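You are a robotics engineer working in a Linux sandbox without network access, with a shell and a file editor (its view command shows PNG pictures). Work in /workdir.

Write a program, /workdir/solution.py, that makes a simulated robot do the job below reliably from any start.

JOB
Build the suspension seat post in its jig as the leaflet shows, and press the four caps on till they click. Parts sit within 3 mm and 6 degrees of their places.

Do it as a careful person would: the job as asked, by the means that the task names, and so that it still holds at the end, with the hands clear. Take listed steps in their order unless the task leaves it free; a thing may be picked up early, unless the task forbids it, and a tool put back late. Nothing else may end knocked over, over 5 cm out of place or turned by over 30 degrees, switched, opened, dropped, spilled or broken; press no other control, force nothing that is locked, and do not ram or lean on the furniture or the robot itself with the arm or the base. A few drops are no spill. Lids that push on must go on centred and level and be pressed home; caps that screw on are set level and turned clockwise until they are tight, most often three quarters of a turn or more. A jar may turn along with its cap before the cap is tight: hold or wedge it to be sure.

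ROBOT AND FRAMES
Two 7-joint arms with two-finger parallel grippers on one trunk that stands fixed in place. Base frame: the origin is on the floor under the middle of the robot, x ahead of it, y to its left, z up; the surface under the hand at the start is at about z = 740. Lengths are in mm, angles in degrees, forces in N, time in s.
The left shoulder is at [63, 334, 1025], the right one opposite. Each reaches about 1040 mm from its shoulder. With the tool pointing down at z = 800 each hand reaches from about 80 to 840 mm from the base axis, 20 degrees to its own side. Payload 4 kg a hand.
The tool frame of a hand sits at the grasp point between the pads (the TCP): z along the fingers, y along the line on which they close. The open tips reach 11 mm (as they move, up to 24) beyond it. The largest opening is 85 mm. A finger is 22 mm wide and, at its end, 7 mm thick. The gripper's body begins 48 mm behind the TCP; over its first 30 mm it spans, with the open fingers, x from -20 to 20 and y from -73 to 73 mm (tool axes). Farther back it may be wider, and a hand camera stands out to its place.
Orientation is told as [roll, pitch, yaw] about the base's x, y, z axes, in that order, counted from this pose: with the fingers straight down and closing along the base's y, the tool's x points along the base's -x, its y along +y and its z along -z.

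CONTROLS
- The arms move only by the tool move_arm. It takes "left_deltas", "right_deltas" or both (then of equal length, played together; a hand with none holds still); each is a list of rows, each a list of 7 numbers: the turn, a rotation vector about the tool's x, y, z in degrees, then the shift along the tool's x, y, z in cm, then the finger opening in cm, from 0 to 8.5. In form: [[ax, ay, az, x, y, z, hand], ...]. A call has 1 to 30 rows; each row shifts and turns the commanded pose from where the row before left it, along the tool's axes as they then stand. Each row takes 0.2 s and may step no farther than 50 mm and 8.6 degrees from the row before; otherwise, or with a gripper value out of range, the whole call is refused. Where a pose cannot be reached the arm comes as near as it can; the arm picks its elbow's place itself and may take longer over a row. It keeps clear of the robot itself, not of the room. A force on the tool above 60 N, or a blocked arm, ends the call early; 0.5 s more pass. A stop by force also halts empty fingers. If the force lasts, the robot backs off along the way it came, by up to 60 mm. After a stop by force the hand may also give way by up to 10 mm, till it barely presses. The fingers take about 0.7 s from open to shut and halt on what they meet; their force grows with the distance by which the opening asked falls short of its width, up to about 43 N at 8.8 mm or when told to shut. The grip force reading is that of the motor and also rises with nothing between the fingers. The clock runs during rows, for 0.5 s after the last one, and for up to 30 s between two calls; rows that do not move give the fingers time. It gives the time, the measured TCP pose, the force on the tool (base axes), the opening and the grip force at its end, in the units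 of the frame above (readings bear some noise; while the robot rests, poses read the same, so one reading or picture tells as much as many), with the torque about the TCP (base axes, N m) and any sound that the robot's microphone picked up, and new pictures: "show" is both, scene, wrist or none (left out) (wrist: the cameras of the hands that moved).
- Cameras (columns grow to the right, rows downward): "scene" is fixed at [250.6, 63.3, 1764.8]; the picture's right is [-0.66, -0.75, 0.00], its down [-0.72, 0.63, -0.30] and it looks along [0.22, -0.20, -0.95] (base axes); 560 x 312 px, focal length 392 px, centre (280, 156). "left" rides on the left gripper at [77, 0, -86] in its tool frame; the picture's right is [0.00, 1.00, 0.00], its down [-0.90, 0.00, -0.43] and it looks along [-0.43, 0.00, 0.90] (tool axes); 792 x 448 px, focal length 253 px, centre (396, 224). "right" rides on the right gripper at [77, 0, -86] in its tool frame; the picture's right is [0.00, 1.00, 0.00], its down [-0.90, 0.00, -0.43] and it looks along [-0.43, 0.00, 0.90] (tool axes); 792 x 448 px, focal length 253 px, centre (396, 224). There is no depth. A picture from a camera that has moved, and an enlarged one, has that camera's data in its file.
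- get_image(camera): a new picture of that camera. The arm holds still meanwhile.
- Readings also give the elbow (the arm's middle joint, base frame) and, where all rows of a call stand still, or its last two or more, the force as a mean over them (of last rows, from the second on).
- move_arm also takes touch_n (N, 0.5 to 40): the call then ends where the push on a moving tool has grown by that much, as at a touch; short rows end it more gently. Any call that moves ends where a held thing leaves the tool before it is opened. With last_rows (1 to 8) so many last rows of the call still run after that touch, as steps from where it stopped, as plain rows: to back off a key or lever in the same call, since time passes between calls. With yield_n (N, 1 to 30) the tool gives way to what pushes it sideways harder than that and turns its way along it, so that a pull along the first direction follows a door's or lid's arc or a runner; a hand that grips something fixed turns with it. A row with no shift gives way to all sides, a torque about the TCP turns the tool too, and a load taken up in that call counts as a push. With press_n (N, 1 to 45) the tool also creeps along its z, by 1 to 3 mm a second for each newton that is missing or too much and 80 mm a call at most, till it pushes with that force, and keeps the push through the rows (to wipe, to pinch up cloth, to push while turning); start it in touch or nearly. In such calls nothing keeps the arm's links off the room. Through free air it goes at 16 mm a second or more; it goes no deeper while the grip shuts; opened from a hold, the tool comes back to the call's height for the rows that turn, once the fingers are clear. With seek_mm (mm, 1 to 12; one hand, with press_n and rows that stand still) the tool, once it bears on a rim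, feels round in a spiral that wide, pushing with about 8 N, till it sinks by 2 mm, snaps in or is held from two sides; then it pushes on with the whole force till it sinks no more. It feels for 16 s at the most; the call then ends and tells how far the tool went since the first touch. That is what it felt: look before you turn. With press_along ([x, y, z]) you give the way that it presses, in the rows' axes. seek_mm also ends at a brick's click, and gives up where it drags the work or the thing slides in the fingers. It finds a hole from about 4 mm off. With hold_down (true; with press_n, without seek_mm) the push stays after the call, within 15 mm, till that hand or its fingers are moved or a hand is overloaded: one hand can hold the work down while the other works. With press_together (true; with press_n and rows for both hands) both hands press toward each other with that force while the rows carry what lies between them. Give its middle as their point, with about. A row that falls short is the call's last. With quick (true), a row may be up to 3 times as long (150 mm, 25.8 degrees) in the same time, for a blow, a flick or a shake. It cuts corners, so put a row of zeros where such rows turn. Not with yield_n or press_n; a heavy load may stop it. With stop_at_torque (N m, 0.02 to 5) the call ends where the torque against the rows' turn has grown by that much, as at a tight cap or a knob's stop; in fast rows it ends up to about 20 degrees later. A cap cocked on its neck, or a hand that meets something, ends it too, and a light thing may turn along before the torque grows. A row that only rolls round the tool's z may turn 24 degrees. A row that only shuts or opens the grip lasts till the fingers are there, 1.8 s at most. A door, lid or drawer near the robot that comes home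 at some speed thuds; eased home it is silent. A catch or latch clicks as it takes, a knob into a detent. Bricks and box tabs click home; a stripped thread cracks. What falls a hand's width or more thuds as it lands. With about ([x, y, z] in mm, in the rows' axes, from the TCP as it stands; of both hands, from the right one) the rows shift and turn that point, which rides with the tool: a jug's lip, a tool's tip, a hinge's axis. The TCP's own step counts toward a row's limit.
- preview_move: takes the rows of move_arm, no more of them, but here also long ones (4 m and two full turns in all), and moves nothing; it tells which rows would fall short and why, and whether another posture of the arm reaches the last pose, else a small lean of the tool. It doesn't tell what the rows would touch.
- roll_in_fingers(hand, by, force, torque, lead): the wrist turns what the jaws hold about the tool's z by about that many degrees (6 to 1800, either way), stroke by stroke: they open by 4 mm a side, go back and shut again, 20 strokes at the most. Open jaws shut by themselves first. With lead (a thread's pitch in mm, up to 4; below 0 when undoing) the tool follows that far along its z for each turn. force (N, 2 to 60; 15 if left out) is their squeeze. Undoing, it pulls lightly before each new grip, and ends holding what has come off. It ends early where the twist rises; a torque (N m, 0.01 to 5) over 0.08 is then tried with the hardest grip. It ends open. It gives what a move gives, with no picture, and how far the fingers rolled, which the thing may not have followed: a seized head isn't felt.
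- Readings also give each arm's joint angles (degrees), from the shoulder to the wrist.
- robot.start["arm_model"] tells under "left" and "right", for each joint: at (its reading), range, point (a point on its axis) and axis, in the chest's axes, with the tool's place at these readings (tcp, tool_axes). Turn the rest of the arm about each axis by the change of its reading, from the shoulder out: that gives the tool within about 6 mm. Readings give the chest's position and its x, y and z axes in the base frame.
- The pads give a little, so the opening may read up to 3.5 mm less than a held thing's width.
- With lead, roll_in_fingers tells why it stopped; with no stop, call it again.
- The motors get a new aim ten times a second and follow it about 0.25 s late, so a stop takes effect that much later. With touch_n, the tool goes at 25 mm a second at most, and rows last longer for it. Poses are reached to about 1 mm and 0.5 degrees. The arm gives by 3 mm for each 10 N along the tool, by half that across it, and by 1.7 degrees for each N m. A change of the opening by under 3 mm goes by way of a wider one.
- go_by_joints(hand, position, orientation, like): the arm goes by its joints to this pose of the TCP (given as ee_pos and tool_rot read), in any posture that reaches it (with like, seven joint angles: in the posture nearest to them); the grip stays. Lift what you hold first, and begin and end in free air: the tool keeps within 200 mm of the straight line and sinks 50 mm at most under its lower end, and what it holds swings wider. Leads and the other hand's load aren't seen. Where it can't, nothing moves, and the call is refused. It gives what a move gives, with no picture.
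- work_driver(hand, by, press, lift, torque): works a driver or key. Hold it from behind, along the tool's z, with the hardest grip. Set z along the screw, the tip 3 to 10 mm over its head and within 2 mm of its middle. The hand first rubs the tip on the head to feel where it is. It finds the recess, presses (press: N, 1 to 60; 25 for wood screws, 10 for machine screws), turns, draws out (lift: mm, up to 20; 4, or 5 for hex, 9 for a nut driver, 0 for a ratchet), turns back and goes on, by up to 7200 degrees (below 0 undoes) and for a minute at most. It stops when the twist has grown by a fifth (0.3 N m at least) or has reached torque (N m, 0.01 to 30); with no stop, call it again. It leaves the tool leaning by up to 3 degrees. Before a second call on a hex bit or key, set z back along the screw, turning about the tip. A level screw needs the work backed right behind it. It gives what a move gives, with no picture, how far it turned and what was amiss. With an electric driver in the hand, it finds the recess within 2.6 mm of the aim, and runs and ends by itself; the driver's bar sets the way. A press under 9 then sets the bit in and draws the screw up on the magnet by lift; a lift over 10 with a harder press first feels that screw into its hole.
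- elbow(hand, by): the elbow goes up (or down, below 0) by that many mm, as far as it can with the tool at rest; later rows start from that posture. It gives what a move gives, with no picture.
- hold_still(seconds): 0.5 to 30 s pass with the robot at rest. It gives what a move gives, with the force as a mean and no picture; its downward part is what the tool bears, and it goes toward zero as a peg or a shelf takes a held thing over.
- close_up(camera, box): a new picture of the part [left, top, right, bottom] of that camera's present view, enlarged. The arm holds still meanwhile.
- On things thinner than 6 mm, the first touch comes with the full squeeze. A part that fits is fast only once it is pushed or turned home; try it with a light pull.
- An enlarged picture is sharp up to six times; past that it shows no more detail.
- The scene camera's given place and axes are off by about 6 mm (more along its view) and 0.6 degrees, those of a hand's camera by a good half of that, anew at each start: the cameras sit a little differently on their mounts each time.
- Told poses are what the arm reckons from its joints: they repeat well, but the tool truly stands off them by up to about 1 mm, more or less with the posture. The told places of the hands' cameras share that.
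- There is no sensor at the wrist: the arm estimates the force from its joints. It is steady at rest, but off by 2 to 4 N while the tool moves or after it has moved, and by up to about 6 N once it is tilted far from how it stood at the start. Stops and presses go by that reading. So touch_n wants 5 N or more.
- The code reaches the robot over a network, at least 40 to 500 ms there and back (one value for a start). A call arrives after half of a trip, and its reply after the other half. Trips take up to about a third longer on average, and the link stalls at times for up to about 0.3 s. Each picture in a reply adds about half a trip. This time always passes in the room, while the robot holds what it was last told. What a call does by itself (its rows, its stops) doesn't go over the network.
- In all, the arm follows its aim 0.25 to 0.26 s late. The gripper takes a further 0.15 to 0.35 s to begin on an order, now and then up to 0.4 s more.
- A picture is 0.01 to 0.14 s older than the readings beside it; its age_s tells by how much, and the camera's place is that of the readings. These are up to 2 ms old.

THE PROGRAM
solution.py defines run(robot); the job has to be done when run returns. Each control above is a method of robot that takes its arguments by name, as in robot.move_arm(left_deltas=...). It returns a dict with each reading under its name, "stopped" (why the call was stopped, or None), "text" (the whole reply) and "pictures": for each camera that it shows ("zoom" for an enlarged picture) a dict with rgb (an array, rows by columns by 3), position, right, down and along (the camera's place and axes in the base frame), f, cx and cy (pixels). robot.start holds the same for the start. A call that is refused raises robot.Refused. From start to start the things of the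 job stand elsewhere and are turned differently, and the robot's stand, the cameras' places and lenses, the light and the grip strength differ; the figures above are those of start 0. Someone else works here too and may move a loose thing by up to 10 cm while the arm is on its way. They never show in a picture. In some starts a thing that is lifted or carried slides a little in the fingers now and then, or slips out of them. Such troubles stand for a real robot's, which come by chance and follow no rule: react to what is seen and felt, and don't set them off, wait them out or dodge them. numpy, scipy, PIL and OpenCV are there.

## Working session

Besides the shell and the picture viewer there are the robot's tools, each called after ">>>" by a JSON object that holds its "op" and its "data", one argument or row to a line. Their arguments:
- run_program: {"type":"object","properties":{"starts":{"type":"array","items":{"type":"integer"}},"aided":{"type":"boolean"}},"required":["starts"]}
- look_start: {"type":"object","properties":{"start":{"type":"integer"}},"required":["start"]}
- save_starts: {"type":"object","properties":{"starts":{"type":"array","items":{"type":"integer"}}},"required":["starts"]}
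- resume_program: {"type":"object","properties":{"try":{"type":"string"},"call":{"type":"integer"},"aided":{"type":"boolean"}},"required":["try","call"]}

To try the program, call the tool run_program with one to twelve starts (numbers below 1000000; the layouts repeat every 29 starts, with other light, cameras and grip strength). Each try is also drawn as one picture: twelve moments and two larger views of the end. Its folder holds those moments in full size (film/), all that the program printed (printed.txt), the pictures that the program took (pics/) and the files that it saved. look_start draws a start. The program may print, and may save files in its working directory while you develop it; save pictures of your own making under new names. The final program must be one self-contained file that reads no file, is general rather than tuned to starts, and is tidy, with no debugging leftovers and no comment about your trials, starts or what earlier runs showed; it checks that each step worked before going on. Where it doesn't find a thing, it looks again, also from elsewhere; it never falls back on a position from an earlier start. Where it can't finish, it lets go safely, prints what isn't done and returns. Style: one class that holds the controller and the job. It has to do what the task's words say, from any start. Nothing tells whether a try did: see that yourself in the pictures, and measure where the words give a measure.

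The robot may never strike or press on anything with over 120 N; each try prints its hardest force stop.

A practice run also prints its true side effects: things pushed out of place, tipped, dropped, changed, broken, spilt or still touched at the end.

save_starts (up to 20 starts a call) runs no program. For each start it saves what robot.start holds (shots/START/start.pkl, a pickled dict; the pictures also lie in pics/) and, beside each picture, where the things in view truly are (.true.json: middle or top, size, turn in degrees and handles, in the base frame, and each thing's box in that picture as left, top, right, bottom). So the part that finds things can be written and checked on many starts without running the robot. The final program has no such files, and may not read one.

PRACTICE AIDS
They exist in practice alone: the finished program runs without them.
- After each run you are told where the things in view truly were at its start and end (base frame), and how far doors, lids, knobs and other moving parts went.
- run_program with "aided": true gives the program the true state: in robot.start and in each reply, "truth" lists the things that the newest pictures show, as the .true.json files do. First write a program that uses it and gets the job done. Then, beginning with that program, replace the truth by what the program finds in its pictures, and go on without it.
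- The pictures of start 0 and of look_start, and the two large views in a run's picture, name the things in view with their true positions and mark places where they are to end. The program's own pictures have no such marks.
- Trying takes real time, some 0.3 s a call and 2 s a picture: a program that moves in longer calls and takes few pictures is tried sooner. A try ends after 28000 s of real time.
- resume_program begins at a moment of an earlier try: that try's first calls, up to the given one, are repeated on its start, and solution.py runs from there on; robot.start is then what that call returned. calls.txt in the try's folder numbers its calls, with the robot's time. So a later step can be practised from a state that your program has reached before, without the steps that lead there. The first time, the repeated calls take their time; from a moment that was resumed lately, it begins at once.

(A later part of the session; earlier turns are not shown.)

>>> {"op": "run_program", "data": {
  "starts": [377038,401117,412345,437781,455003,489991,503219,549877,601423,655559,701883,761014],
  "aided": false
}}

```text
start 377038: the program ran to its end; ended at 559 s after 292 calls; force stops 0; side effects: none; picture: runs/022_start377038/film.png
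truly, at the start (base frame, mm): pivot pin middle [357.0, -233.0, 777.0], turned -82.0 degrees; red link middle [435.0, -225.0, 763.0], turned -90.0 degrees; pivot pin middle [596.0, -261.0, 761.0], turned 117.0 degrees; red link middle [480.0, -225.0, 763.0], turned -90.0 degrees; pivot pin middle [352.0, -304.0, 777.0], turned 138.0 degrees; red link middle [525.0, -225.0, 763.0], turned -90.0 degrees; pivot pin middle [297.0, -282.0, 777.0], turned 73.0 degrees; red link middle [570.0, -225.0, 763.0], turned -92.0 degrees; seat post middle [530.0, 125.0, 773.0], turned -90.0 degrees; saddle cradle middle [530.0, -90.0, 773.0], turned 90.0 degrees; rubber damper middle [576.0, 309.0, 764.0], turned -176.0 degrees; pin cap middle [287.0, 351.0, 758.0], turned -170.0 degrees; pin cap middle [287.0, 20.0, 758.0], turned -52.0 degrees; pin cap middle [638.0, 162.0, 746.0], turned -95.0 degrees; pin cap middle [463.0, 344.0, 758.0], turned 84.0 degrees; post jig middle [380.0, 68.0, 768.0], turned -90.0 degrees
truly, at the end (base frame, mm): pivot pin middle [372.0, -54.0, 784.0], turned -67.0 degrees; red link middle [357.0, -22.0, 769.0], turned -65.0 degrees; pivot pin middle [420.0, -54.0, 784.0], turned -150.0 degrees; red link middle [404.0, -21.0, 769.0], turned -65.0 degrees; pivot pin middle [390.0, 10.0, 784.0], turned 152.0 degrees; red link middle [405.0, -21.0, 799.0], turned -65.0 degrees; pivot pin middle [342.0, 10.0, 784.0], turned 89.0 degrees; red link middle [357.0, -21.0, 799.0], turned -65.0 degrees; seat post middle [366.0, 126.0, 784.0], turned -90.0 degrees; saddle cradle middle [396.0, -60.0, 784.0], turned 90.0 degrees; rubber damper middle [380.0, -21.0, 783.0], turned 79.0 degrees; pin cap middle [420.0, -54.0, 808.0], turned 159.0 degrees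; pin cap middle [372.0, -54.0, 808.0], turned -142.0 degrees; pin cap middle [342.0, 11.0, 810.0], turned -123.0 degrees; pin cap middle [390.0, 10.0, 808.0], turned 35.0 degrees
The seat post is built and its four caps are on.

start 401117: the program ran to its end; ended at 899 s after 395 calls; force stops 0; side effects: none; picture: runs/022_start401117/film.png
truly, at the start (base frame, mm): pivot pin middle [569.0, -222.0, 777.0], turned 160.0 degrees; red link middle [435.0, -125.0, 763.0], turned -90.0 degrees; pivot pin middle [382.0, -177.0, 777.0], turned -125.0 degrees; red link middle [480.0, -125.0, 763.0], turned -90.0 degrees; pivot pin middle [282.0, -185.0, 777.0], turned 64.0 degrees; red link middle [525.0, -125.0, 763.0], turned -90.0 degrees; pivot pin middle [649.0, -159.0, 765.0], turned 20.0 degrees; red link middle [570.0, -125.0, 763.0], turned -90.0 degrees; seat post middle [530.0, 225.0, 773.0], turned -90.0 degrees; saddle cradle middle [530.0, 10.0, 773.0], turned 90.0 degrees; rubber damper middle [578.0, 423.0, 764.0], turned -89.0 degrees; pin cap middle [403.0, 415.0, 758.0], turned -98.0 degrees; pin cap middle [639.0, 262.0, 746.0], turned -68.0 degrees; pin cap middle [246.0, 421.0, 746.0], turned -170.0 degrees; pin cap middle [673.0, 407.0, 746.0], turned -165.0 degrees; post jig middle [380.0, 168.0, 768.0], turned -90.0 degrees
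truly, at the end (base frame, mm): pivot pin middle [390.0, 110.0, 784.0], turned 100.0 degrees; red link middle [356.0, 78.0, 769.0], turned -65.0 degrees; pivot pin middle [342.0, 110.0, 784.0], turned -110.0 degrees; red link middle [405.0, 78.0, 769.0], turned -65.0 degrees; red link middle [405.0, 77.0, 799.0], turned -65.0 degrees; pivot pin middle [420.0, 46.0, 784.0], turned 80.0 degrees; red link middle [357.0, 77.0, 799.0], turned -65.0 degrees; seat post middle [366.0, 225.0, 784.0], turned -90.0 degrees; saddle cradle middle [396.0, 39.0, 784.0], turned 90.0 degrees; rubber damper middle [380.0, 78.0, 783.0], turned -164.0 degrees; pin cap middle [342.0, 110.0, 808.0], turned -143.0 degrees; pin cap middle [372.0, 46.0, 808.0], turned 4.0 degrees; pin cap middle [420.0, 46.0, 808.0], turned -177.0 degrees; pin cap middle [390.0, 110.0, 808.0], turned 155.0 degrees
Step 13: the fingers did not close on the cap.
The seat post is built and its four caps are on.

start 412345: the program ran to its end; ended at 597 s after 310 calls; force stops 0; side effects: none; picture: runs/022_start412345/film.png
truly, at the start (base frame, mm): pivot pin middle [546.0, -167.0, 777.0], turned -95.0 degrees; red link middle [385.0, -275.0, 763.0], turned -90.0 degrees; pivot pin middle [246.0, -301.0, 777.0], turned -57.0 degrees; red link middle [430.0, -275.0, 763.0], turned -90.0 degrees; pivot pin middle [579.0, -256.0, 765.0], turned 27.0 degrees; red link middle [475.0, -275.0, 763.0], turned -90.0 degrees; pivot pin middle [547.0, -75.0, 777.0], turned 97.0 degrees; red link middle [520.0, -275.0, 763.0], turned -90.0 degrees; seat post middle [525.0, 154.0, 766.0], turned 86.0 degrees; saddle cradle middle [480.0, -140.0, 773.0], turned 90.0 degrees; rubber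 damper middle [285.0, 335.0, 752.0], turned 117.0 degrees; pin cap middle [239.0, 125.0, 758.0], turned 133.0 degrees; pin cap middle [384.0, 332.0, 746.0], turned 144.0 degrees; pin cap middle [325.0, 211.0, 758.0], turned -97.0 degrees; pin cap middle [455.0, 133.0, 758.0], turned 25.0 degrees; post jig middle [330.0, 18.0, 768.0], turned -90.0 degrees
truly, at the end (base frame, mm): pivot pin middle [370.0, -103.0, 784.0], turned -110.0 degrees; red link middle [306.0, -72.0, 769.0], turned -65.0 degrees; red link middle [354.0, -71.0, 769.0], turned -65.0 degrees; pivot pin middle [340.0, -39.0, 784.0], turned 73.0 degrees; red link middle [355.0, -71.0, 799.0], turned -65.0 degrees; pivot pin middle [322.0, -104.0, 784.0], turned 82.0 degrees; red link middle [307.0, -71.0, 799.0], turned -65.0 degrees; seat post middle [316.0, 76.0, 784.0], turned -90.0 degrees; saddle cradle middle [346.0, -110.0, 784.0], turned 90.0 degrees; rubber damper middle [331.0, -71.0, 783.0], turned 116.0 degrees; pin cap middle [370.0, -103.0, 808.0], turned 11.0 degrees; pin cap middle [322.0, -103.0, 810.0], turned 175.0 degrees; pin cap middle [292.0, -40.0, 808.0], turned -95.0 degrees; pin cap middle [340.0, -39.0, 808.0], turned 24.0 degrees
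The seat post is built and its four caps are on.

start 437781: the program ran to its end; ended at 672 s after 328 calls; force stops 0; side effects: none; picture: runs/022_start437781/film.png
truly, at the start (base frame, mm): pivot pin middle [446.0, -308.0, 777.0], turned 54.0 degrees; red link middle [485.0, -225.0, 763.0], turned -90.0 degrees; pivot pin middle [463.0, -135.0, 777.0], turned 94.0 degrees; red link middle [530.0, -225.0, 763.0], turned -90.0 degrees; pivot pin middle [647.0, -106.0, 777.0], turned 110.0 degrees; red link middle [575.0, -225.0, 763.0], turned -90.0 degrees; pivot pin middle [401.0, -311.0, 777.0], turned 161.0 degrees; red link middle [620.0, -225.0, 763.0], turned -90.0 degrees; seat post middle [580.0, 125.0, 773.0], turned -90.0 degrees; saddle cradle middle [580.0, -90.0, 773.0], turned 90.0 degrees; rubber damper middle [662.0, 371.0, 758.0], turned -53.0 degrees; pin cap middle [514.0, 53.0, 758.0], turned 166.0 degrees; pin cap middle [455.0, 408.0, 746.0], turned -128.0 degrees; pin cap middle [692.0, 302.0, 746.0], turned -102.0 degrees; pin cap middle [422.0, 354.0, 758.0], turned 161.0 degrees; post jig middle [430.0, 68.0, 768.0], turned -90.0 degrees
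truly, at the end (base frame, mm): pivot pin middle [392.0, 10.0, 784.0], turned 99.0 degrees; red link middle [407.0, -23.0, 769.0], turned 115.0 degrees; pivot pin middle [440.0, 10.0, 784.0], turned 110.0 degrees; red link middle [407.0, -23.0, 799.0], turned -65.0 degrees; pivot pin middle [470.0, -54.0, 784.0], turned 95.0 degrees; red link middle [455.0, -23.0, 799.0], turned -65.0 degrees; pivot pin middle [422.0, -54.0, 784.0], turned 176.0 degrees; red link middle [455.0, -22.0, 769.0], turned -65.0 degrees; seat post middle [416.0, 125.0, 784.0], turned -90.0 degrees; saddle cradle middle [446.0, -61.0, 784.0], turned 90.0 degrees; rubber damper middle [431.0, -22.0, 783.0], turned -25.0 degrees; pin cap middle [470.0, -54.0, 808.0], turned 122.0 degrees; pin cap middle [422.0, -54.0, 808.0], turned 172.0 degrees; pin cap middle [440.0, 10.0, 808.0], turned 169.0 degrees; pin cap middle [392.0, 10.0, 808.0], turned 116.0 degrees
The seat post is built and its four caps are on.

start 455003: the program ran to its end; ended at 664 s after 310 calls; force stops 0; side effects: none; picture: runs/022_start455003/film.png
truly, at the start (base frame, mm): pivot pin middle [456.0, -287.0, 777.0], turned -9.0 degrees; red link middle [535.0, -325.0, 763.0], turned -90.0 degrees; pivot pin middle [741.0, -338.0, 765.0], turned 78.0 degrees; red link middle [580.0, -325.0, 763.0], turned -90.0 degrees; pivot pin middle [593.0, -140.0, 777.0], turned -3.0 degrees; red link middle [625.0, -325.0, 763.0], turned -90.0 degrees; pivot pin middle [537.0, -247.0, 777.0], turned 9.0 degrees; red link middle [670.0, -325.0, 763.0], turned -90.0 degrees; seat post middle [630.0, 25.0, 773.0], turned -90.0 degrees; saddle cradle middle [630.0, -190.0, 773.0], turned 90.0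 degrees; rubber damper middle [720.0, 225.0, 752.0], turned -176.0 degrees; pin cap middle [390.0, 84.0, 758.0], turned 130.0 degrees; pin cap middle [439.0, 341.0, 746.0], turned 55.0 degrees; pin cap middle [337.0, -42.0, 746.0], turned 142.0 degrees; pin cap middle [755.0, 130.0, 746.0], turned -126.0 degrees; post jig middle [480.0, -32.0, 768.0], turned -90.0 degrees
truly, at the end (base frame, mm): pivot pin middle [490.0, -90.0, 784.0], turned 20.0 degrees; red link middle [456.0, -122.0, 769.0], turned -64.0 degrees; pivot pin middle [520.0, -154.0, 784.0], turned 92.0 degrees; red link middle [505.0, -122.0, 769.0], turned -64.0 degrees; pivot pin middle [472.0, -154.0, 784.0], turned 10.0 degrees; red link middle [505.0, -123.0, 799.0], turned -65.0 degrees; pivot pin middle [442.0, -91.0, 784.0], turned 19.0 degrees; red link middle [457.0, -123.0, 799.0], turned -65.0 degrees; seat post middle [465.0, 25.0, 784.0], turned -90.0 degrees; saddle cradle middle [496.0, -161.0, 784.0], turned 90.0 degrees; rubber damper middle [481.0, -123.0, 783.0], turned 94.0 degrees; pin cap middle [520.0, -154.0, 808.0], turned 40.0 degrees; pin cap middle [472.0, -154.0, 808.0], turned -7.0 degrees; pin cap middle [490.0, -90.0, 808.0], turned -70.0 degrees; pin cap middle [442.0, -91.0, 808.0], turned -154.0 degrees
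The seat post is built and its four caps are on.

start 489991: the program ran to its end; ended at 598 s after 313 calls; force stops 0; side effects: none; picture: runs/022_start489991/film.png
truly, at the start (base frame, mm): pivot pin middle [568.0, -372.0, 765.0], turned 105.0 degrees; red link middle [385.0, -325.0, 763.0], turned -90.0 degrees; pivot pin middle [332.0, -344.0, 777.0], turned 177.0 degrees; red link middle [430.0, -325.0, 763.0], turned -90.0 degrees; pivot pin middle [347.0, -414.0, 777.0], turned 147.0 degrees; red link middle [475.0, -325.0, 763.0], turned -90.0 degrees; pivot pin middle [493.0, -419.0, 777.0], turned 112.0 degrees; red link middle [520.0, -325.0, 763.0], turned -90.0 degrees; seat post middle [480.0, 25.0, 773.0], turned -90.0 degrees; saddle cradle middle [480.0, -190.0, 773.0], turned 90.0 degrees; rubber damper middle [549.0, -58.0, 764.0], turned 2.0 degrees; pin cap middle [365.0, 237.0, 758.0], turned 66.0 degrees; pin cap middle [382.0, 283.0, 746.0], turned -89.0 degrees; pin cap middle [343.0, 313.0, 746.0], turned -141.0 degrees; pin cap middle [538.0, 299.0, 746.0], turned -145.0 degrees; post jig middle [330.0, -32.0, 768.0], turned -90.0 degrees
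truly, at the end (base frame, mm): pivot pin middle [369.0, -154.0, 784.0], turned 136.0 degrees; red link middle [306.0, -122.0, 769.0], turned -64.0 degrees; pivot pin middle [339.0, -90.0, 784.0], turned -138.0 degrees; red link middle [354.0, -123.0, 769.0], turned -65.0 degrees; pivot pin middle [291.0, -90.0, 784.0], turned -155.0 degrees; red link middle [354.0, -123.0, 799.0], turned -65.0 degrees; pivot pin middle [322.0, -154.0, 784.0], turned 158.0 degrees; red link middle [306.0, -123.0, 799.0], turned -65.0 degrees; seat post middle [315.0, 25.0, 784.0], turned -90.0 degrees; saddle cradle middle [346.0, -162.0, 784.0], turned 90.0 degrees; rubber damper middle [331.0, -123.0, 783.0], turned -43.0 degrees; pin cap middle [291.0, -90.0, 808.0], turned 51.0 degrees; pin cap middle [339.0, -90.0, 808.0], turned -119.0 degrees; pin cap middle [322.0, -154.0, 808.0], turned -170.0 degrees; pin cap middle [369.0, -154.0, 808.0], turned 149.0 degrees
The seat post is built and its four caps are on.

start 503219: the program ran to its end; ended at 670 s after 333 calls; force stops 0; side effects: none; picture: runs/022_start503219/film.png
truly, at the start (base frame, mm): pivot pin middle [721.0, -241.0, 765.0], turned 33.0 degrees; red link middle [535.0, -225.0, 763.0], turned -90.0 degrees; pivot pin middle [514.0, -131.0, 777.0], turned -52.0 degrees; red link middle [580.0, -225.0, 763.0], turned -90.0 degrees; pivot pin middle [390.0, 40.0, 777.0], turned -84.0 degrees; red link middle [625.0, -225.0, 763.0], turned -90.0 degrees; pivot pin middle [405.0, -294.0, 777.0], turned -158.0 degrees; red link middle [670.0, -225.0, 763.0], turned -90.0 degrees; seat post middle [630.0, 125.0, 773.0], turned -90.0 degrees; saddle cradle middle [630.0, -90.0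, 773.0], turned 90.0 degrees; rubber damper middle [502.0, 383.0, 752.0], turned -155.0 degrees; pin cap middle [340.0, 319.0, 749.0], turned 100.0 degrees; pin cap middle [607.0, 336.0, 758.0], turned 5.0 degrees; pin cap middle [753.0, 290.0, 749.0], turned -89.0 degrees; pin cap middle [731.0, 0.0, 746.0], turned -135.0 degrees; post jig middle [480.0, 68.0, 768.0], turned -90.0 degrees
truly, at the end (base frame, mm): pivot pin middle [520.0, -54.0, 784.0], turned 63.0 degrees; red link middle [457.0, -22.0, 769.0], turned -65.0 degrees; pivot pin middle [442.0, 10.0, 784.0], turned -52.0 degrees; red link middle [504.0, -23.0, 769.0], turned -65.0 degrees; pivot pin middle [490.0, 10.0, 784.0], turned -82.0 degrees; red link middle [505.0, -23.0, 799.0], turned -65.0 degrees; pivot pin middle [472.0, -54.0, 784.0], turned -144.0 degrees; red link middle [457.0, -23.0, 799.0], turned -64.0 degrees; seat post middle [466.0, 125.0, 784.0], turned -90.0 degrees; saddle cradle middle [496.0, -61.0, 784.0], turned 90.0 degrees; rubber damper middle [481.0, -23.0, 783.0], turned -154.0 degrees; pin cap middle [520.0, -54.0, 808.0], turned 166.0 degrees; pin cap middle [442.0, 10.0, 808.0], turned -39.0 degrees; pin cap middle [472.0, -54.0, 808.0], turned 35.0 degrees; pin cap middle [490.0, 10.0, 808.0], turned -150.0 degrees
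The seat post is built and its four caps are on.

start 549877: the program ran to its end; ended at 738 s after 364 calls; force stops 0; side effects: none; picture: runs/022_start549877/film.png
truly, at the start (base frame, mm): pivot pin middle [316.0, -369.0, 777.0], turned -115.0 degrees; red link middle [385.0, -325.0, 763.0], turned -90.0 degrees; pivot pin middle [521.0, -253.0, 777.0], turned -73.0 degrees; red link middle [430.0, -325.0, 763.0], turned -90.0 degrees; pivot pin middle [231.0, -307.0, 777.0], turned -121.0 degrees; red link middle [475.0, -325.0, 763.0], turned -90.0 degrees; pivot pin middle [598.0, -193.0, 747.0], turned -84.0 degrees; red link middle [520.0, -325.0, 763.0], turned -90.0 degrees; seat post middle [480.0, 25.0, 773.0], turned -90.0 degrees; saddle cradle middle [480.0, -190.0, 773.0], turned 90.0 degrees; rubber damper middle [307.0, 188.0, 764.0], turned -153.0 degrees; pin cap middle [246.0, -66.0, 758.0], turned -108.0 degrees; pin cap middle [416.0, 12.0, 758.0], turned 131.0 degrees; pin cap middle [534.0, 206.0, 758.0], turned -90.0 degrees; pin cap middle [521.0, 299.0, 746.0], turned -95.0 degrees; post leaflet middle [721.0, -86.0, 873.0], turned -90.0 degrees
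truly, at the end (base frame, mm): red link middle [355.0, -123.0, 769.0], turned -65.0 degrees; pivot pin middle [321.0, -155.0, 784.0], turned -73.0 degrees; red link middle [307.0, -123.0, 769.0], turned -65.0 degrees; red link middle [355.0, -123.0, 799.0], turned -65.0 degrees; pivot pin middle [370.0, -154.0, 784.0], turned 175.0 degrees; red link middle [307.0, -123.0, 799.0], turned -65.0 degrees; seat post middle [316.0, 25.0, 784.0], turned -90.0 degrees; saddle cradle middle [346.0, -162.0, 784.0], turned 90.0 degrees; rubber damper middle [330.0, -123.0, 783.0], turned 162.0 degrees; pin cap middle [321.0, -155.0, 808.0], turned -107.0 degrees; pin cap middle [292.0, -91.0, 808.0], turned 101.0 degrees; pin cap middle [340.0, -91.0, 808.0], turned -31.0 degrees; pin cap middle [370.0, -154.0, 808.0], turned 103.0 degrees
Step 15: the cap slipped out of the fingers.
The seat post is built and its four caps are on.

start 601423: the program ran to its end; ended at 665 s after 342 calls; force stops 0; side effects: none; picture: runs/022_start601423/film.png
truly, at the start (base frame, mm): pivot pin middle [481.0, -89.0, 777.0], turned 105.0 degrees; red link middle [385.0, -275.0, 763.0], turned -90.0 degrees; pivot pin middle [283.0, -234.0, 777.0], turned -17.0 degrees; red link middle [430.0, -275.0, 763.0], turned -90.0 degrees; pivot pin middle [246.0, -356.0, 777.0], turned -38.0 degrees; red link middle [475.0, -275.0, 763.0], turned -90.0 degrees; pivot pin middle [548.0, -186.0, 777.0], turned 99.0 degrees; red link middle [520.0, -275.0, 763.0], turned -90.0 degrees; seat post middle [480.0, 75.0, 773.0], turned -90.0 degrees; saddle cradle middle [480.0, -140.0, 773.0], turned 90.0 degrees; rubber damper middle [467.0, 290.0, 764.0], turned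 -6.0 degrees; pin cap middle [270.0, 339.0, 746.0], turned 125.0 degrees; pin cap middle [334.0, 373.0, 746.0], turned 163.0 degrees; pin cap middle [378.0, 211.0, 758.0], turned -78.0 degrees; pin cap middle [274.0, 201.0, 758.0], turned -157.0 degrees; post jig middle [330.0, 18.0, 768.0], turned -90.0 degrees
truly, at the end (base frame, mm): pivot pin middle [370.0, -104.0, 784.0], turned 90.0 degrees; red link middle [307.0, -72.0, 769.0], turned -65.0 degrees; pivot pin middle [340.0, -40.0, 784.0], turned -1.0 degrees; red link middle [355.0, -72.0, 769.0], turned -65.0 degrees; red link middle [355.0, -73.0, 799.0], turned -65.0 degrees; pivot pin middle [292.0, -40.0, 784.0], turned 130.0 degrees; red link middle [307.0, -73.0, 799.0], turned -65.0 degrees; seat post middle [316.0, 75.0, 784.0], turned -90.0 degrees; saddle cradle middle [346.0, -111.0, 784.0], turned 90.0 degrees; rubber damper middle [330.0, -73.0, 783.0], turned -81.0 degrees; pin cap middle [321.0, -104.0, 808.0], turned 11.0 degrees; pin cap middle [370.0, -104.0, 808.0], turned 103.0 degrees; pin cap middle [292.0, -40.0, 808.0], turned -92.0 degrees; pin cap middle [340.0, -40.0, 808.0], turned -171.0 degrees
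The seat post is built and its four caps are on.

start 655559: the program ran to its end; ended at 639 s after 341 calls; force stops 0; side effects: none; picture: runs/022_start655559/film.png
truly, at the start (base frame, mm): pivot pin middle [220.0, -110.0, 765.0], turned 93.0 degrees; red link middle [385.0, -175.0, 763.0], turned -90.0 degrees; pivot pin middle [594.0, -260.0, 747.0], turned 93.0 degrees; red link middle [430.0, -175.0, 763.0], turned -90.0 degrees; pivot pin middle [282.0, -240.0, 777.0], turned -91.0 degrees; red link middle [475.0, -175.0, 763.0], turned -90.0 degrees; pivot pin middle [538.0, 10.0, 777.0], turned -8.0 degrees; red link middle [520.0, -175.0, 763.0], turned -90.0 degrees; seat post middle [480.0, 175.0, 773.0], turned -90.0 degrees; saddle cradle middle [480.0, -40.0, 773.0], turned 90.0 degrees; rubber damper middle [483.0, 376.0, 764.0], turned -54.0 degrees; pin cap middle [322.0, 472.0, 746.0], turned -135.0 degrees; pin cap middle [241.0, 131.0, 758.0], turned -29.0 degrees; pin cap middle [543.0, 319.0, 758.0], turned 98.0 degrees; pin cap middle [232.0, 316.0, 758.0], turned 134.0 degrees; post jig middle [330.0, 118.0, 768.0], turned -90.0 degrees
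truly, at the end (base frame, mm): pivot pin middle [292.0, 60.0, 784.0], turned 107.0 degrees; red link middle [306.0, 28.0, 769.0], turned -65.0 degrees; pivot pin middle [322.0, -4.0, 784.0], turned 38.0 degrees; red link middle [307.0, 29.0, 799.0], turned -65.0 degrees; pivot pin middle [340.0, 60.0, 784.0], turned -61.0 degrees; red link middle [355.0, 29.0, 799.0], turned -65.0 degrees; pivot pin middle [369.0, -4.0, 784.0], turned -24.0 degrees; red link middle [354.0, 28.0, 769.0], turned -65.0 degrees; seat post middle [316.0, 176.0, 784.0], turned -90.0 degrees; saddle cradle middle [346.0, -10.0, 784.0], turned 90.0 degrees; rubber damper middle [331.0, 29.0, 783.0], turned 135.0 degrees; pin cap middle [340.0, 60.0, 808.0], turned 151.0 degrees; pin cap middle [369.0, -4.0, 808.0], turned -31.0 degrees; pin cap middle [292.0, 60.0, 808.0], turned 53.0 degrees; pin cap middle [322.0, -4.0, 808.0], turned 104.0 degrees; yellow cloth middle [626.0, 532.0, 758.0], its own corners [[510.0, 494.0, 741.0], [601.0, 527.0, 741.0], [744.0, 626.0, 741.0], [637.0, 486.0, 795.0]], 21% lying open
Step 9: the damper slipped out of the fingers.
The seat post is built and its four caps are on.

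start 701883: the program ran to its end; ended at 1302 s after 558 calls; force stops 0; side effects: none; picture: runs/022_start701883/film.png
truly, at the start (base frame, mm): pivot pin middle [576.0, -138.0, 777.0], turned -102.0 degrees; red link middle [435.0, -225.0, 763.0], turned -90.0 degrees; pivot pin middle [355.0, -255.0, 777.0], turned -118.0 degrees; red link middle [480.0, -225.0, 763.0], turned -90.0 degrees; pivot pin middle [642.0, -22.0, 747.0], turned 85.0 degrees; red link middle [525.0, -225.0, 763.0], turned -90.0 degrees; pivot pin middle [253.0, -106.0, 747.0], turned -74.0 degrees; red link middle [570.0, -225.0, 763.0], turned -90.0 degrees; seat post middle [530.0, 125.0, 773.0], turned -90.0 degrees; saddle cradle middle [530.0, -90.0, 773.0], turned 90.0 degrees; rubber damper middle [471.0, 399.0, 752.0], turned 107.0 degrees; pin cap middle [638.0, 226.0, 746.0], turned -68.0 degrees; pin cap middle [536.0, 370.0, 746.0], turned -97.0 degrees; pin cap middle [318.0, 257.0, 758.0], turned 28.0 degrees; pin cap middle [321.0, 327.0, 758.0], turned -45.0 degrees; post jig middle [380.0, 68.0, 768.0], turned -90.0 degrees
truly, at the end (base frame, mm): pivot pin middle [372.0, -54.0, 784.0], turned -116.0 degrees; red link middle [357.0, -23.0, 769.0], turned -65.0 degrees; red link middle [405.0, -23.0, 799.0], turned -65.0 degrees; pivot pin middle [390.0, 10.0, 784.0], turned 163.0 degrees; red link middle [357.0, -23.0, 799.0], turned -65.0 degrees; red link middle [404.0, -23.0, 769.0], turned -65.0 degrees; seat post middle [366.0, 125.0, 784.0], turned -90.0 degrees; saddle cradle middle [396.0, -61.0, 784.0], turned 90.0 degrees; rubber damper middle [381.0, -23.0, 783.0], turned -43.0 degrees; pin cap middle [420.0, -54.0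, 808.0], turned -35.0 degrees; pin cap middle [372.0, -54.0, 808.0], turned -154.0 degrees; pin cap middle [390.0, 10.0, 808.0], turned 0.0 degrees; pin cap middle [342.0, 10.0, 808.0], turned -89.0 degrees
Step 4: the pin slipped out of the fingers.
Step 6: the link slipped out of the fingers.
The seat post is built and its four caps are on.

start 761014: the program ran to its end; ended at 797 s after 389 calls; force stops 0; side effects: none; picture: runs/022_start761014/film.png
truly, at the start (base frame, mm): pivot pin middle [576.0, -138.0, 777.0], turned -102.0 degrees; red link middle [435.0, -225.0, 763.0], turned -90.0 degrees; pivot pin middle [355.0, -255.0, 777.0], turned -118.0 degrees; red link middle [480.0, -225.0, 763.0], turned -90.0 degrees; pivot pin middle [642.0, -22.0, 747.0], turned 85.0 degrees; red link middle [525.0, -225.0, 763.0], turned -90.0 degrees; pivot pin middle [253.0, -106.0, 747.0], turned -74.0 degrees; red link middle [570.0, -225.0, 763.0], turned -90.0 degrees; seat post middle [530.0, 125.0, 773.0], turned -90.0 degrees; saddle cradle middle [530.0, -90.0, 773.0], turned 90.0 degrees; rubber damper middle [471.0, 399.0, 752.0], turned 107.0 degrees; pin cap middle [638.0, 225.0, 746.0], turned -68.0 degrees; pin cap middle [536.0, 370.0, 746.0], turned -97.0 degrees; pin cap middle [318.0, 257.0, 758.0], turned 28.0 degrees; pin cap middle [321.0, 327.0, 758.0], turned -45.0 degrees; post jig middle [380.0, 68.0, 768.0], turned -90.0 degrees
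truly, at the end (base frame, mm): pivot pin middle [372.0, -54.0, 784.0], turned -115.0 degrees; red link middle [357.0, -22.0, 769.0], turned -65.0 degrees; red link middle [405.0, -23.0, 769.0], turned -65.0 degrees; pivot pin middle [390.0, 10.0, 784.0], turned 166.0 degrees; red link middle [405.0, -23.0, 799.0], turned -65.0 degrees; red link middle [357.0, -23.0, 799.0], turned -65.0 degrees; seat post middle [366.0, 125.0, 784.0], turned -90.0 degrees; saddle cradle middle [396.0, -61.0, 784.0], turned 90.0 degrees; rubber damper middle [380.0, -23.0, 783.0], turned -44.0 degrees; pin cap middle [420.0, -54.0, 808.0], turned 15.0 degrees; pin cap middle [372.0, -54.0, 808.0], turned -156.0 degrees; pin cap middle [342.0, 10.0, 808.0], turned -1.0 degrees; pin cap middle [390.0, 10.0, 808.0], turned -71.0 degrees
The seat post is built and its four caps are on.
```

```bash
cd /workdir; ls runs/022_start412345 runs/022_start412345/film; tail -62 runs/022_start412345/calls.txt | cut -c1-260
```

```text
runs/022_start412345:
calls.txt
film
film.png
pics
printed.txt
solution.py

runs/022_start412345/film:
00_0s.png
01_32s.png
02_55s.png
03_100s.png
04_129s.png
05_165s.png
06_206s.png
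07_256s.png
08_329s.png
09_390s.png
10_481s.png
11_597s.png
249 484.3 s move_arm
250 484.4 s close_up
251 485.5 s move_arm
252 486.3 s move_arm
253 488.4 s move_arm
254 490.0 s move_arm
255 492.5 s move_arm
256 493.8 s move_arm
257 493.9 s close_up
258 500.7 s move_arm
259 500.8 s close_up
260 505.7 s move_arm
261 506.5 s move_arm
262 508.9 s move_arm
263 510.9 s move_arm
264 516.0 s move_arm
265 516.8 s move_arm
266 516.9 s close_up
267 517.8 s move_arm
268 518.5 s move_arm
269 520.6 s move_arm
270 522.2 s move_arm
271 524.6 s move_arm
272 525.8 s move_arm
273 525.9 s close_up
274 531.5 s move_arm
275 531.6 s close_up
276 535.0 s move_arm
277 535.1 s close_up
278 541.7 s move_arm
279 544.2 s move_arm
280 545.6 s move_arm
281 550.4 s move_arm
282 551.2 s move_arm
283 551.3 s close_up
284 552.3 s move_arm
285 553.1 s move_arm
286 555.2 s move_arm
287 556.8 s move_arm
288 559.3 s move_arm
289 560.5 s move_arm
290 560.6 s close_up
291 562.9 s move_arm
292 563.6 s move_arm
293 566.8 s move_arm
294 568.4 s move_arm
295 569.2 s move_arm
296 571.3 s move_arm
297 574.1 s move_arm
298 575.7 s move_arm
299 576.5 s move_arm
300 578.1 s move_arm
301 581.0 s move_arm
302 582.6 s move_arm
303 583.3 s move_arm
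304 584.7 s move_arm
305 585.5 s move_arm
306 588.6 s move_arm
307 590.1 s move_arm
308 590.9 s move_arm
309 596.1 s move_arm
310 596.9 s move_arm
```

```bash
cd /workdir && tail -62 runs/022_start377038/calls.txt | cut -c1-260; grep -c "pop" runs/02[012]*/calls.txt
```

```text
231 441.2 s move_arm
232 442.5 s move_arm
233 442.6 s close_up
234 445.8 s move_arm
235 445.9 s close_up
236 449.2 s move_arm
237 449.3 s close_up
238 456.0 s move_arm
239 458.4 s move_arm
240 459.6 s move_arm
241 463.8 s move_arm
242 464.6 s move_arm
243 464.6 s close_up
244 465.7 s move_arm
245 466.5 s move_arm
246 468.3 s move_arm
247 469.9 s move_arm
248 471.9 s move_arm
249 473.1 s move_arm
250 473.2 s close_up
251 482.6 s move_arm
252 483.6 s move_arm
253 484.4 s move_arm
254 491.0 s move_arm
255 495.6 s move_arm
256 495.7 s close_up
257 499.0 s move_arm
258 499.1 s close_up
259 503.3 s move_arm
260 504.1 s move_arm
261 506.5 s move_arm
262 507.9 s move_arm
263 512.7 s move_arm
264 513.5 s move_arm
265 513.6 s close_up
266 514.5 s move_arm
267 515.3 s move_arm
268 517.4 s move_arm
269 519.0 s move_arm
270 521.0 s move_arm
271 522.2 s move_arm
272 522.3 s close_up
273 524.8 s move_arm
274 527.8 s move_arm
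275 529.4 s move_arm
276 530.2 s move_arm
277 531.6 s move_arm
278 534.8 s move_arm
279 536.4 s move_arm
280 537.1 s move_arm
281 538.8 s move_arm
282 539.5 s move_arm
283 542.7 s move_arm
284 544.2 s move_arm
285 545.0 s move_arm
286 546.4 s move_arm
287 547.2 s move_arm
288 550.0 s move_arm
289 551.6 s move_arm
290 552.4 s move_arm
291 558.2 s move_arm
292 559.0 s move_arm
runs/020_start119843/calls.txt:0
runs/020_start148178/calls.txt:0
runs/020_start176515/calls.txt:0
runs/020_start204854/calls.txt:0
runs/020_start233188/calls.txt:0
runs/020_start261497/calls.txt:0
runs/020_start289835/calls.txt:0
runs/020_start318170/calls.txt:0
runs/020_start346515/calls.txt:0
runs/020_start34835/calls.txt:0
runs/020_start63172/calls.txt:0
runs/020_start91508/calls.txt:0
runs/021_start377038/calls.txt:0
runs/021_start426618/calls.txt:0
runs/021_start476153/calls.txt:0
runs/021_start525726/calls.txt:0
runs/021_start575298/calls.txt:0
runs/021_start624854/calls.txt:0
runs/021_start674417/calls.txt:0
runs/021_start723956/calls.txt:0
runs/021_start773533/calls.txt:0
runs/021_start823102/calls.txt:0
runs/021_start872650/calls.txt:0
runs/021_start922207/calls.txt:0
runs/022_start377038/calls.txt:0
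runs/022_start401117/calls.txt:0
runs/022_start412345/calls.txt:0
runs/022_start437781/calls.txt:0
runs/022_start455003/calls.txt:0
runs/022_start489991/calls.txt:0
runs/022_start503219/calls.txt:0
runs/022_start549877/calls.txt:0
runs/022_start601423/calls.txt:0
runs/022_start655559/calls.txt:0
runs/022_start701883/calls.txt:0
runs/022_start761014/calls.txt:0
```

```bash
cd /workdir && cat dev/debug.py; grep -n -i "pop" runs/*/log.txt | cut -c1-300 | head -40; cat dev/lg.sh
```

```text
# ======== development only ========
import pickle as _pk, time as _time, traceback as _tb
_K={'pivot pin':'pin','pin cap':'cap','rubber damper':'damper','red link':'link','seat post':'post','saddle cradle':'cradle'}
_B=SeatPostBuilder; _LOG=open('log.txt','w'); _V=[]; _TR=[None]
def _l(*a): print(*a,file=_LOG,flush=True)
def _f(T): return '%s %s'%(T[:3,3].round(1),angles(T).round(1))
def _err(kind,T):
    if not _TR[0] or T is None: return ''
    c=put(T,{'post':[0,115.5,12.5],'cradle':[-6.5,0,12.5]}.get(kind,UP*SHAPES[kind].height/2))
    L=[(norm(c-t['centre']),t) for t in _TR[0] if _K.get(t['name'])==kind]
    if not L: return 'notruth'
    d,t=min(L,key=lambda r:r[0]); return 'ERR %s tilt %.0f/%s'%((c-t['centre']-[0,0,.5]).round(1),lean(T),t['tilt'])
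class _R:
    def __init__(s,r): s.r=r; s.start=r.start; s.Refused=r.Refused
    def __getattr__(s,n):
        def f(**k):
            out=getattr(s.r,n)(**k)
            if n=='close_up': _TR[0]=out.get('truth'); s.pic=out['pictures']['zoom']
            if n=='move_arm':
                h='left' if 'left_deltas' in k else 'right'; o={a:b for a,b in k.items() if 'deltas' not in a and a!='press_along'}
                ex=[l for l in out['text'].split('\n') if l and not l.startswith(('left_','right_','time','chest','stopped','left joints','right joints'))]
                ex=[l for l in ex if l.strip() and 'truth' not in l[:8]]
                if o or out['stopped'] or any(l.startswith('heard') for l in ex): _l('     mv',out['time'],o,out[h+'_ee_pos'],'F',out[h+'_contact_force'],'w',out[h+'_gripper_width'],(out['stopped'] or '')[:60],str(ex)[:200] if ex else '')
            return out
        return f
def _wrap(name,after):
    g=getattr(_B,name)
    def f(self,*a,**k):
        t=_time.process_time()
        try: r=g(self,*a,**k)
        except RuntimeError as e:
            _l('  !!',name,self.now['time'],e); raise
        after(self,r,*a,**k); return r
    setattr(_B,name,f)
def _pic(s,v,at,span):
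    p={k:x for k,x in s.robot.pic.items() if k!='rgb'}; p['jpg']=cv2.imencode('.png',v.rgb)[1]
    v.n=len(_V); _V.append(dict(pic=p,camera=v.camera.copy(),tool=v.tool,hand=v.hand,width=s.width(),at=np.array(at),truth=_TR[0],time=s.now['time'],fits=[],built=set(s.built),jig=dict(s.jig)))
_wrap('picture',_pic)
_wrap('calibrate',lambda s,r,v:_l('cal',s.hand,s.now['time'],_f(s.jig[s.hand])))
_wrap('take_stock',lambda s,r,v,*a:_l('stock',s.now['time'],'pic',len(_V),' '.join('%s%d%s/%d'%(p.kind,p.score*100,str(middle(p.kind,p.pose).round().astype(int).tolist()).replace(' ',''),lean(p.pose)) for p in s.loose)))
_wrap('plan',lambda s,r,p,*a:_l('  plan',p.kind,_f(p.pose),'->',r and '%s w%.0f cost %.0f rest %s pick %s put %s'%(r.hand,r.grip.width,r.cost,r.rest,angles(r.tool@DOWNWARD).round(),angles(r.release@DOWNWARD).round())))
def _ins(s,r,p,g): _l('  inspect' if r else '  REFUTED',p.kind,'pic',len(_V)-1,'%.2f'%_S[0],_f(p.pose),_err(p.kind,p.pose)); _V[-1]['fits'].append((p.kind,p.pose))
_wrap('inspect',_ins)
_wrap('take',lambda s,r,p,pl:_l('  took',s.now['time'],s.width(),_f(s.held.hold)))
_wrap('confirm',lambda s,r,st,**k:_l('DONE' if r else 'NOT','step',st,STEPS[st][0],s.now['time'],'click' if s.clicked else '','pic',len(_V)-1,'%.2f'%_S[1],_err(STEPS[st][0],s.frame()@STEPS[st][1]),'cpu %.0f'%_time.process_time()))
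for _n in ('set_down','put_back','press_cap','search_near','search_fallen'): _wrap(_n,lambda s,r,*a,_n=_n,**k:_l('  '+_n,s.now['time'],r))
for _n in ('reach','choose','insert','advance','recover'): _wrap(_n,lambda *a,**k:0)
_S=[0,0]; _bf=best_fit; _lh=locate_held; _rf=refine
def best_fit(*a): r=_bf(*a); _S[0]=r[0]; return r
def refine(*a,**k): r=_rf(*a,**k); _S[1]=r[0]; return r
def locate_held(v,kind,hold,g):
    r=_lh(v,kind,hold,g); c=UP*SHAPES[kind].height/2
    _l('  held',kind,'pic',v.n,'%.2f'%agreement(v,kind,v.tool@r),'shift',(put(r,c)-put(hold,c)).round(1),'turn',np.degrees(untwist(r@inv(hold))[3:]).round(1),_err(kind,v.tool@r),'prior',_err(kind,v.tool@hold))
    _V[v.n]['fits']+=[(kind,v.tool@r)]; _V[v.n]['hold']=hold; return r
_fs=find_stray; _SEEN=[]
def find_stray(views,kind,seeds,ground,fitted):
    t=_time.process_time(); r=_fs(views,kind,seeds,ground,fitted); _S[0]=r[0]
    if r[0]>.38: _l('  stray',kind,'pics',[v.n for v in views],'%.2f'%r[0],r[1] is not None and _f(r[1]),_err(kind,r[1]),'cpu %.0f'%(_time.process_time()-t))
    for v in views: _V[v.n]['camera']=v.camera.copy(); _V[v.n]['fits']+=[(kind,r[1])]*int(r[0]>.45)
    _V[views[0].n].setdefault('stray',[]).append((kind,np.array(seeds),r[0])); return r
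_DROP=0
if _DROP:
    import random as _rn
    _ins0=_B.insert; _done=set()
    def _drop(self,goal):
        step=min(set(range(len(STEPS)))-self.built)
        if step in _done or _rn.random()>(1 if step==7 else _DROP): return _ins0(self,goal)
        _done.add(step); held=self.held
        near=_rn.choice([4,10,20,30,50]); at=goal[:3,3]
        g=pose(at+[_rn.uniform(-near,near),_rn.uniform(-near,near),0],_rn.uniform(-near,near)*.5)@pose(-at)@goal
        outline=np.vstack(solids(held.kind,g))
        clear=np.max(height_at(widen(height_map(self.obstacles()),14),outline)-outline[:,2])
        self.travel(raised(g@inv(held.hold),clear+17))
        _l('FORCED DROP step',step,held.kind,near)
        self.held=None; self.set_fingers(self.width()+12); self.send(np.zeros((3,6))); self.follow([raised(self.tool(),40)]); self.held=held; self.set_fingers(0)
    _B.insert=_drop
def run(robot):
    np.set_printoptions(suppress=True,linewidth=200)
    try: _B(_R(robot)).run()
    except Exception: _l(_tb.format_exc()); print(_tb.format_exc()[-700:])
    _pk.dump(_V,open('views.pkl','wb'))
runs/018_start4149/log.txt:105:     mv 448.0 {} [290.7, -37.9, 826.6] F [-1.0, -1.1, -0.3] w 26.7  ['heard: pop']
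runs/020_start34835/log.txt:129:     mv 506.8 {} [427.6, -6.9, 825.7] F [2.6, 0.7, 0.0] w 27.4  ['heard: pop']
# a run's log, compact: sh lg.sh RUN
grep -v "^stock\|  plan \|^cal\|!! \(advance\|reach\|insert\)" /workdir/runs/$1/log.txt | sed 's/stopped in row [0-9]* ([a-z]* hand): //; s/the force on the tool changed/touch/; s/  */ /g; s/ prior ERR.*//' | cut -c1-170
```

```bash
cd /workdir && tail -60 runs/018_start4149/log.txt | cut -c1-260; echo ------; tail -50 runs/019_start4149/log.txt | cut -c1-260
```

```text
     mv 332.9 {'touch_n': 7} [329.9, -76.3, 803.0] F [0.9, 1.0, 3.1] w 37.6 stopped in row 12 (left hand): the force on the tool changed 
DONE step 8 damper 335.6  pic 44 0.72  cpu 65
  plan link [ 520.4 -273.2  763.8] [ -0.  -13.6   0.2] -> left w20 cost 62 rest False pick [ 90.  -0. -14.] put [115.   0.   0.]
  REFUTED link pic 45 0.71 [ 520.4 -273.2  763.8] [ -0.  -13.6   0.2] 
stock 358.9 pic 48 cap95[424,304,758]/0 cap93[533,268,758]/0 cap93[330,392,746]/0 cap92[435,370,746]/0 link79[521,-274,764]/0 link78[475,-274,764]/0 cap49[548,-292,761]/90 cap45[548,-263,761]/90 pin32[399,-31,759]/96
  search_near 358.9 None
  search_fallen 358.9 None
  plan link [ 520.7 -273.7  761.4] [ 0.2  0.  -0.1] -> right w20 cost 4 rest False pick [90.  0.  0.] put [115.   0.  -0.]
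  inspect link pic 48 0.78 [ 521.1 -274.2  761.5] [ 0.2 -0.   0.1] 
  plan link [ 521.1 -274.2  761.5] [ 0.2 -0.   0.1] -> right w20 cost 2 rest False pick [90. -0. -0.] put [115.   0.  -0.]
     mv 374.8 {'touch_n': 8} [521.2, -274.4, 786.1] F [0.1, -1.3, 0.9] w 32.7  
  took 376.2 19.5 [-0.2  0.  24.9] [-90.  -0. 180.]
  held link pic 49 0.78 shift [ 0.2  0.2 -0. ] turn [-0.  -0.1  0. ]  prior 
     mv 386.1 {'touch_n': 7} [307.2, -70.3, 821.8] F [0.3, -1.0, 1.5] w 19.5 stopped in row 8 (right hand): the force on the tool changed 
DONE step 9 link 388.8  pic 50 0.68  cpu 73
  plan link [ 475.4 -273.7  761.2] [-0.1 -0.  -0.1] -> right w20 cost 1 rest False pick [90.  0. -0.] put [115.   0.  -0.]
  inspect link pic 51 0.80 [ 475.9 -274.6  761.5] [ 0.  -0.   0.1] 
  plan link [ 475.9 -274.6  761.5] [ 0.  -0.   0.1] -> right w20 cost 2 rest False pick [90. -0. -0.] put [115.   0.  -0.]
     mv 397.5 {'touch_n': 8} [476.5, -274.5, 786.4] F [0.7, 0.3, 1.0] w 33.7  
  took 399.1 19.5 [ 0.4  0.  24.9] [-90.  -0. 180.]
  held link pic 52 0.80 shift [0.  0.2 0. ] turn [-0. -0. -0.]  prior 
     mv 407.2 {'touch_n': 7} [355.0, -70.4, 821.6] F [0.4, 0.2, 1.2] w 19.5 stopped in row 8 (right hand): the force on the tool changed 
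DONE step 10 link 409.7  pic 53 0.58  cpu 74
  plan cap [423.5 304.4 752. ] [-93.6  -0.    0. ] -> right w18 cost 35 rest False pick [-169.   12.    0.] put [150.  12.  -0.]
  inspect cap pic 55 0.95 [422.4 306.2 752. ] [-22.8  -0.    0. ] 
  plan cap [422.4 306.2 752. ] [ 0. -0.  0.] -> right w18 cost 34 rest False pick [-120.    6.    0.] put [150.   6.  -0.]
     mv 433.2 {'touch_n': 8} [421.1, 304.0, 778.6] F [-0.6, 1.5, 2.1] w 31.7  
  took 434.6 18.2 [-0.4  0.  27. ] [180.   6. 180.]
  held cap pic 56 0.79 shift [-0.6  0.2 -0. ] turn [-0.  0. -0.]  prior 
     mv 444.0 {'touch_n': 7} [289.9, -37.5, 827.8] F [-1.1, -0.1, 1.4] w 18.2 stopped in row 7 (right hand): the force on the tool changed ['heard: snap']
     mv 445.8 {'press_n': 25} [290.7, -37.6, 825.2] F [-3.4, -2.9, 23.6] w 17.5  
     mv 448.0 {} [290.7, -37.9, 826.6] F [-1.0, -1.1, -0.3] w 26.7  ['heard: pop']
DONE step 11 cap 449.4 click pic 57 0.88  cpu 84
  plan cap [532.7 268.1 752. ] [-179.5   -0.     0. ] -> left w18 cost 35 rest False pick [105.  -0.   0.] put [60.  0. -0.]
  inspect cap pic 59 0.93 [532.7 269.2 752.4] [-33.9  -0.    0. ] 
  plan cap [532.7 269.2 752.4] [ 0. -0.  0.] -> left w18 cost 20 rest False pick [165.  -0.   0.] put [120.   0.   0.]
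     mv 475.6 {'touch_n': 8} [533.1, 269.1, 779.0] F [0.8, 0.2, 1.0] w 31.7  
  took 476.9 18.2 [-0.3  0.  26.6] [180.  -0. 180.]
  held cap pic 60 0.64 shift [-1.2  0.1 -0. ] turn [-0. -0.  0.]  prior 
     mv 486.0 {'touch_n': 7} [339.8, -41.1, 828.4] F [2.3, 1.6, 2.8] w 18.2 stopped in row 7 (left hand): the force on the tool changed  ['heard: snap']
     mv 487.8 {'press_n': 25} [340.7, -43.0, 825.8] F [-0.8, 4.5, 22.4] w 18.2  
DONE step 12 cap 491.0 click pic 61 0.90  cpu 90
  plan cap [329.7 392.3 739.9] [-67.7  -0.    0. ] -> left w18 cost 35 rest False pick [-173.  -12.    0.] put [120. -12.   0.]
  inspect cap pic 62 0.98 [328.9 392.9 740. ] [-162.1   -0.     0. ] 
  plan cap [328.9 392.9 740. ] [ 0. -0.  0.] -> left w18 cost 35 rest False pick [-165.  -12.    0.] put [120. -12.   0.]
     mv 505.1 {'touch_n': 8} [333.5, 394.7, 766.8] F [1.3, 1.0, 3.8] w 31.4  
  took 506.5 17.5 [ 0.4  0.  27.2] [180. -12. 180.]
  held cap pic 63 0.71 shift [-0.3  0.1 -0. ] turn [-0. -0.  0.]  prior 
     mv 519.2 {'touch_n': 7} [323.8, -109.0, 828.7] F [1.9, 0.7, 2.1] w 17.5 stopped in row 7 (left hand): the force on the tool changed  ['heard: snap']
     mv 520.9 {'press_n': 25} [324.9, -110.6, 825.6] F [0.1, 4.8, 21.1] w 17.5  
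DONE step 13 cap 524.6 click pic 64 0.96  cpu 95
  plan cap [435.3 370.4 739.9] [-104.1   -0.     0. ] -> left w18 cost 26 rest False pick [-164.   -6.    0.] put [135.  -6.   0.]
  inspect cap pic 65 0.99 [435.5 371.  740. ] [-95.4  -0.    0. ] 
  plan cap [435.5 371.  740. ] [ 0. -0.  0.] -> left w18 cost 26 rest False pick [-165.   -6.    0.] put [135.  -6.   0.]
     mv 538.2 {'touch_n': 8} [437.4, 371.9, 765.6] F [0.9, 1.2, 4.3] w 30.7  
  took 539.6 18.2 [ 0.8  0.  25.7] [180.  -6. 180.]
  held cap pic 66 0.76 shift [-1.   0.1 -0. ] turn [-0. -0.  0.]  prior 
     mv 551.1 {'touch_n': 7} [371.4, -106.2, 828.0] F [0.3, 1.8, 1.9] w 18.2 stopped in row 7 (left hand): the force on the tool changed  ['heard: snap']
     mv 552.9 {'press_n': 25} [371.6, -108.5, 825.3] F [-1.8, 4.0, 21.8] w 18.2  
DONE step 14 cap 556.2 click pic 67 0.94  cpu 99
------
     mv 562.1 {'touch_n': 6} [291.9, -41.0, 839.7] F [0.2, 0.1, 2.0] w 0.0 stopped in row 11 (left hand): the force on the tool changed ['heard: snap']
     mv 564.0 {'press_n': 40} [292.2, -42.6, 838.3] F [-3.2, 6.8, 41.5] w 0.0  
  press_cap 565.0 True
     mv 570.8 {'touch_n': 6} [340.0, -41.5, 839.2] F [0.0, 1.9, 3.0] w 0.0 stopped in row 12 (left hand): the force on the tool changed 
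     mv 572.5 {'press_n': 40} [341.0, -42.9, 838.3] F [-4.4, 8.9, 39.7] w 0.0  
  press_cap 573.5 True
     mv 579.2 {'touch_n': 6} [321.3, -104.6, 839.1] F [1.6, 1.9, 7.8] w 0.0  
     mv 581.0 {'press_n': 40} [321.8, -106.8, 838.5] F [-1.5, 10.4, 40.8] w 0.0  
  press_cap 582.0 True
     mv 586.7 {'touch_n': 6} [369.0, -104.3, 839.0] F [1.6, 1.4, 3.5] w 0.0 stopped in row 11 (left hand): the force on the tool changed 
     mv 588.5 {'press_n': 40} [368.9, -107.3, 838.7] F [-4.0, 6.7, 38.0] w 0.0  
  press_cap 589.4 True
```

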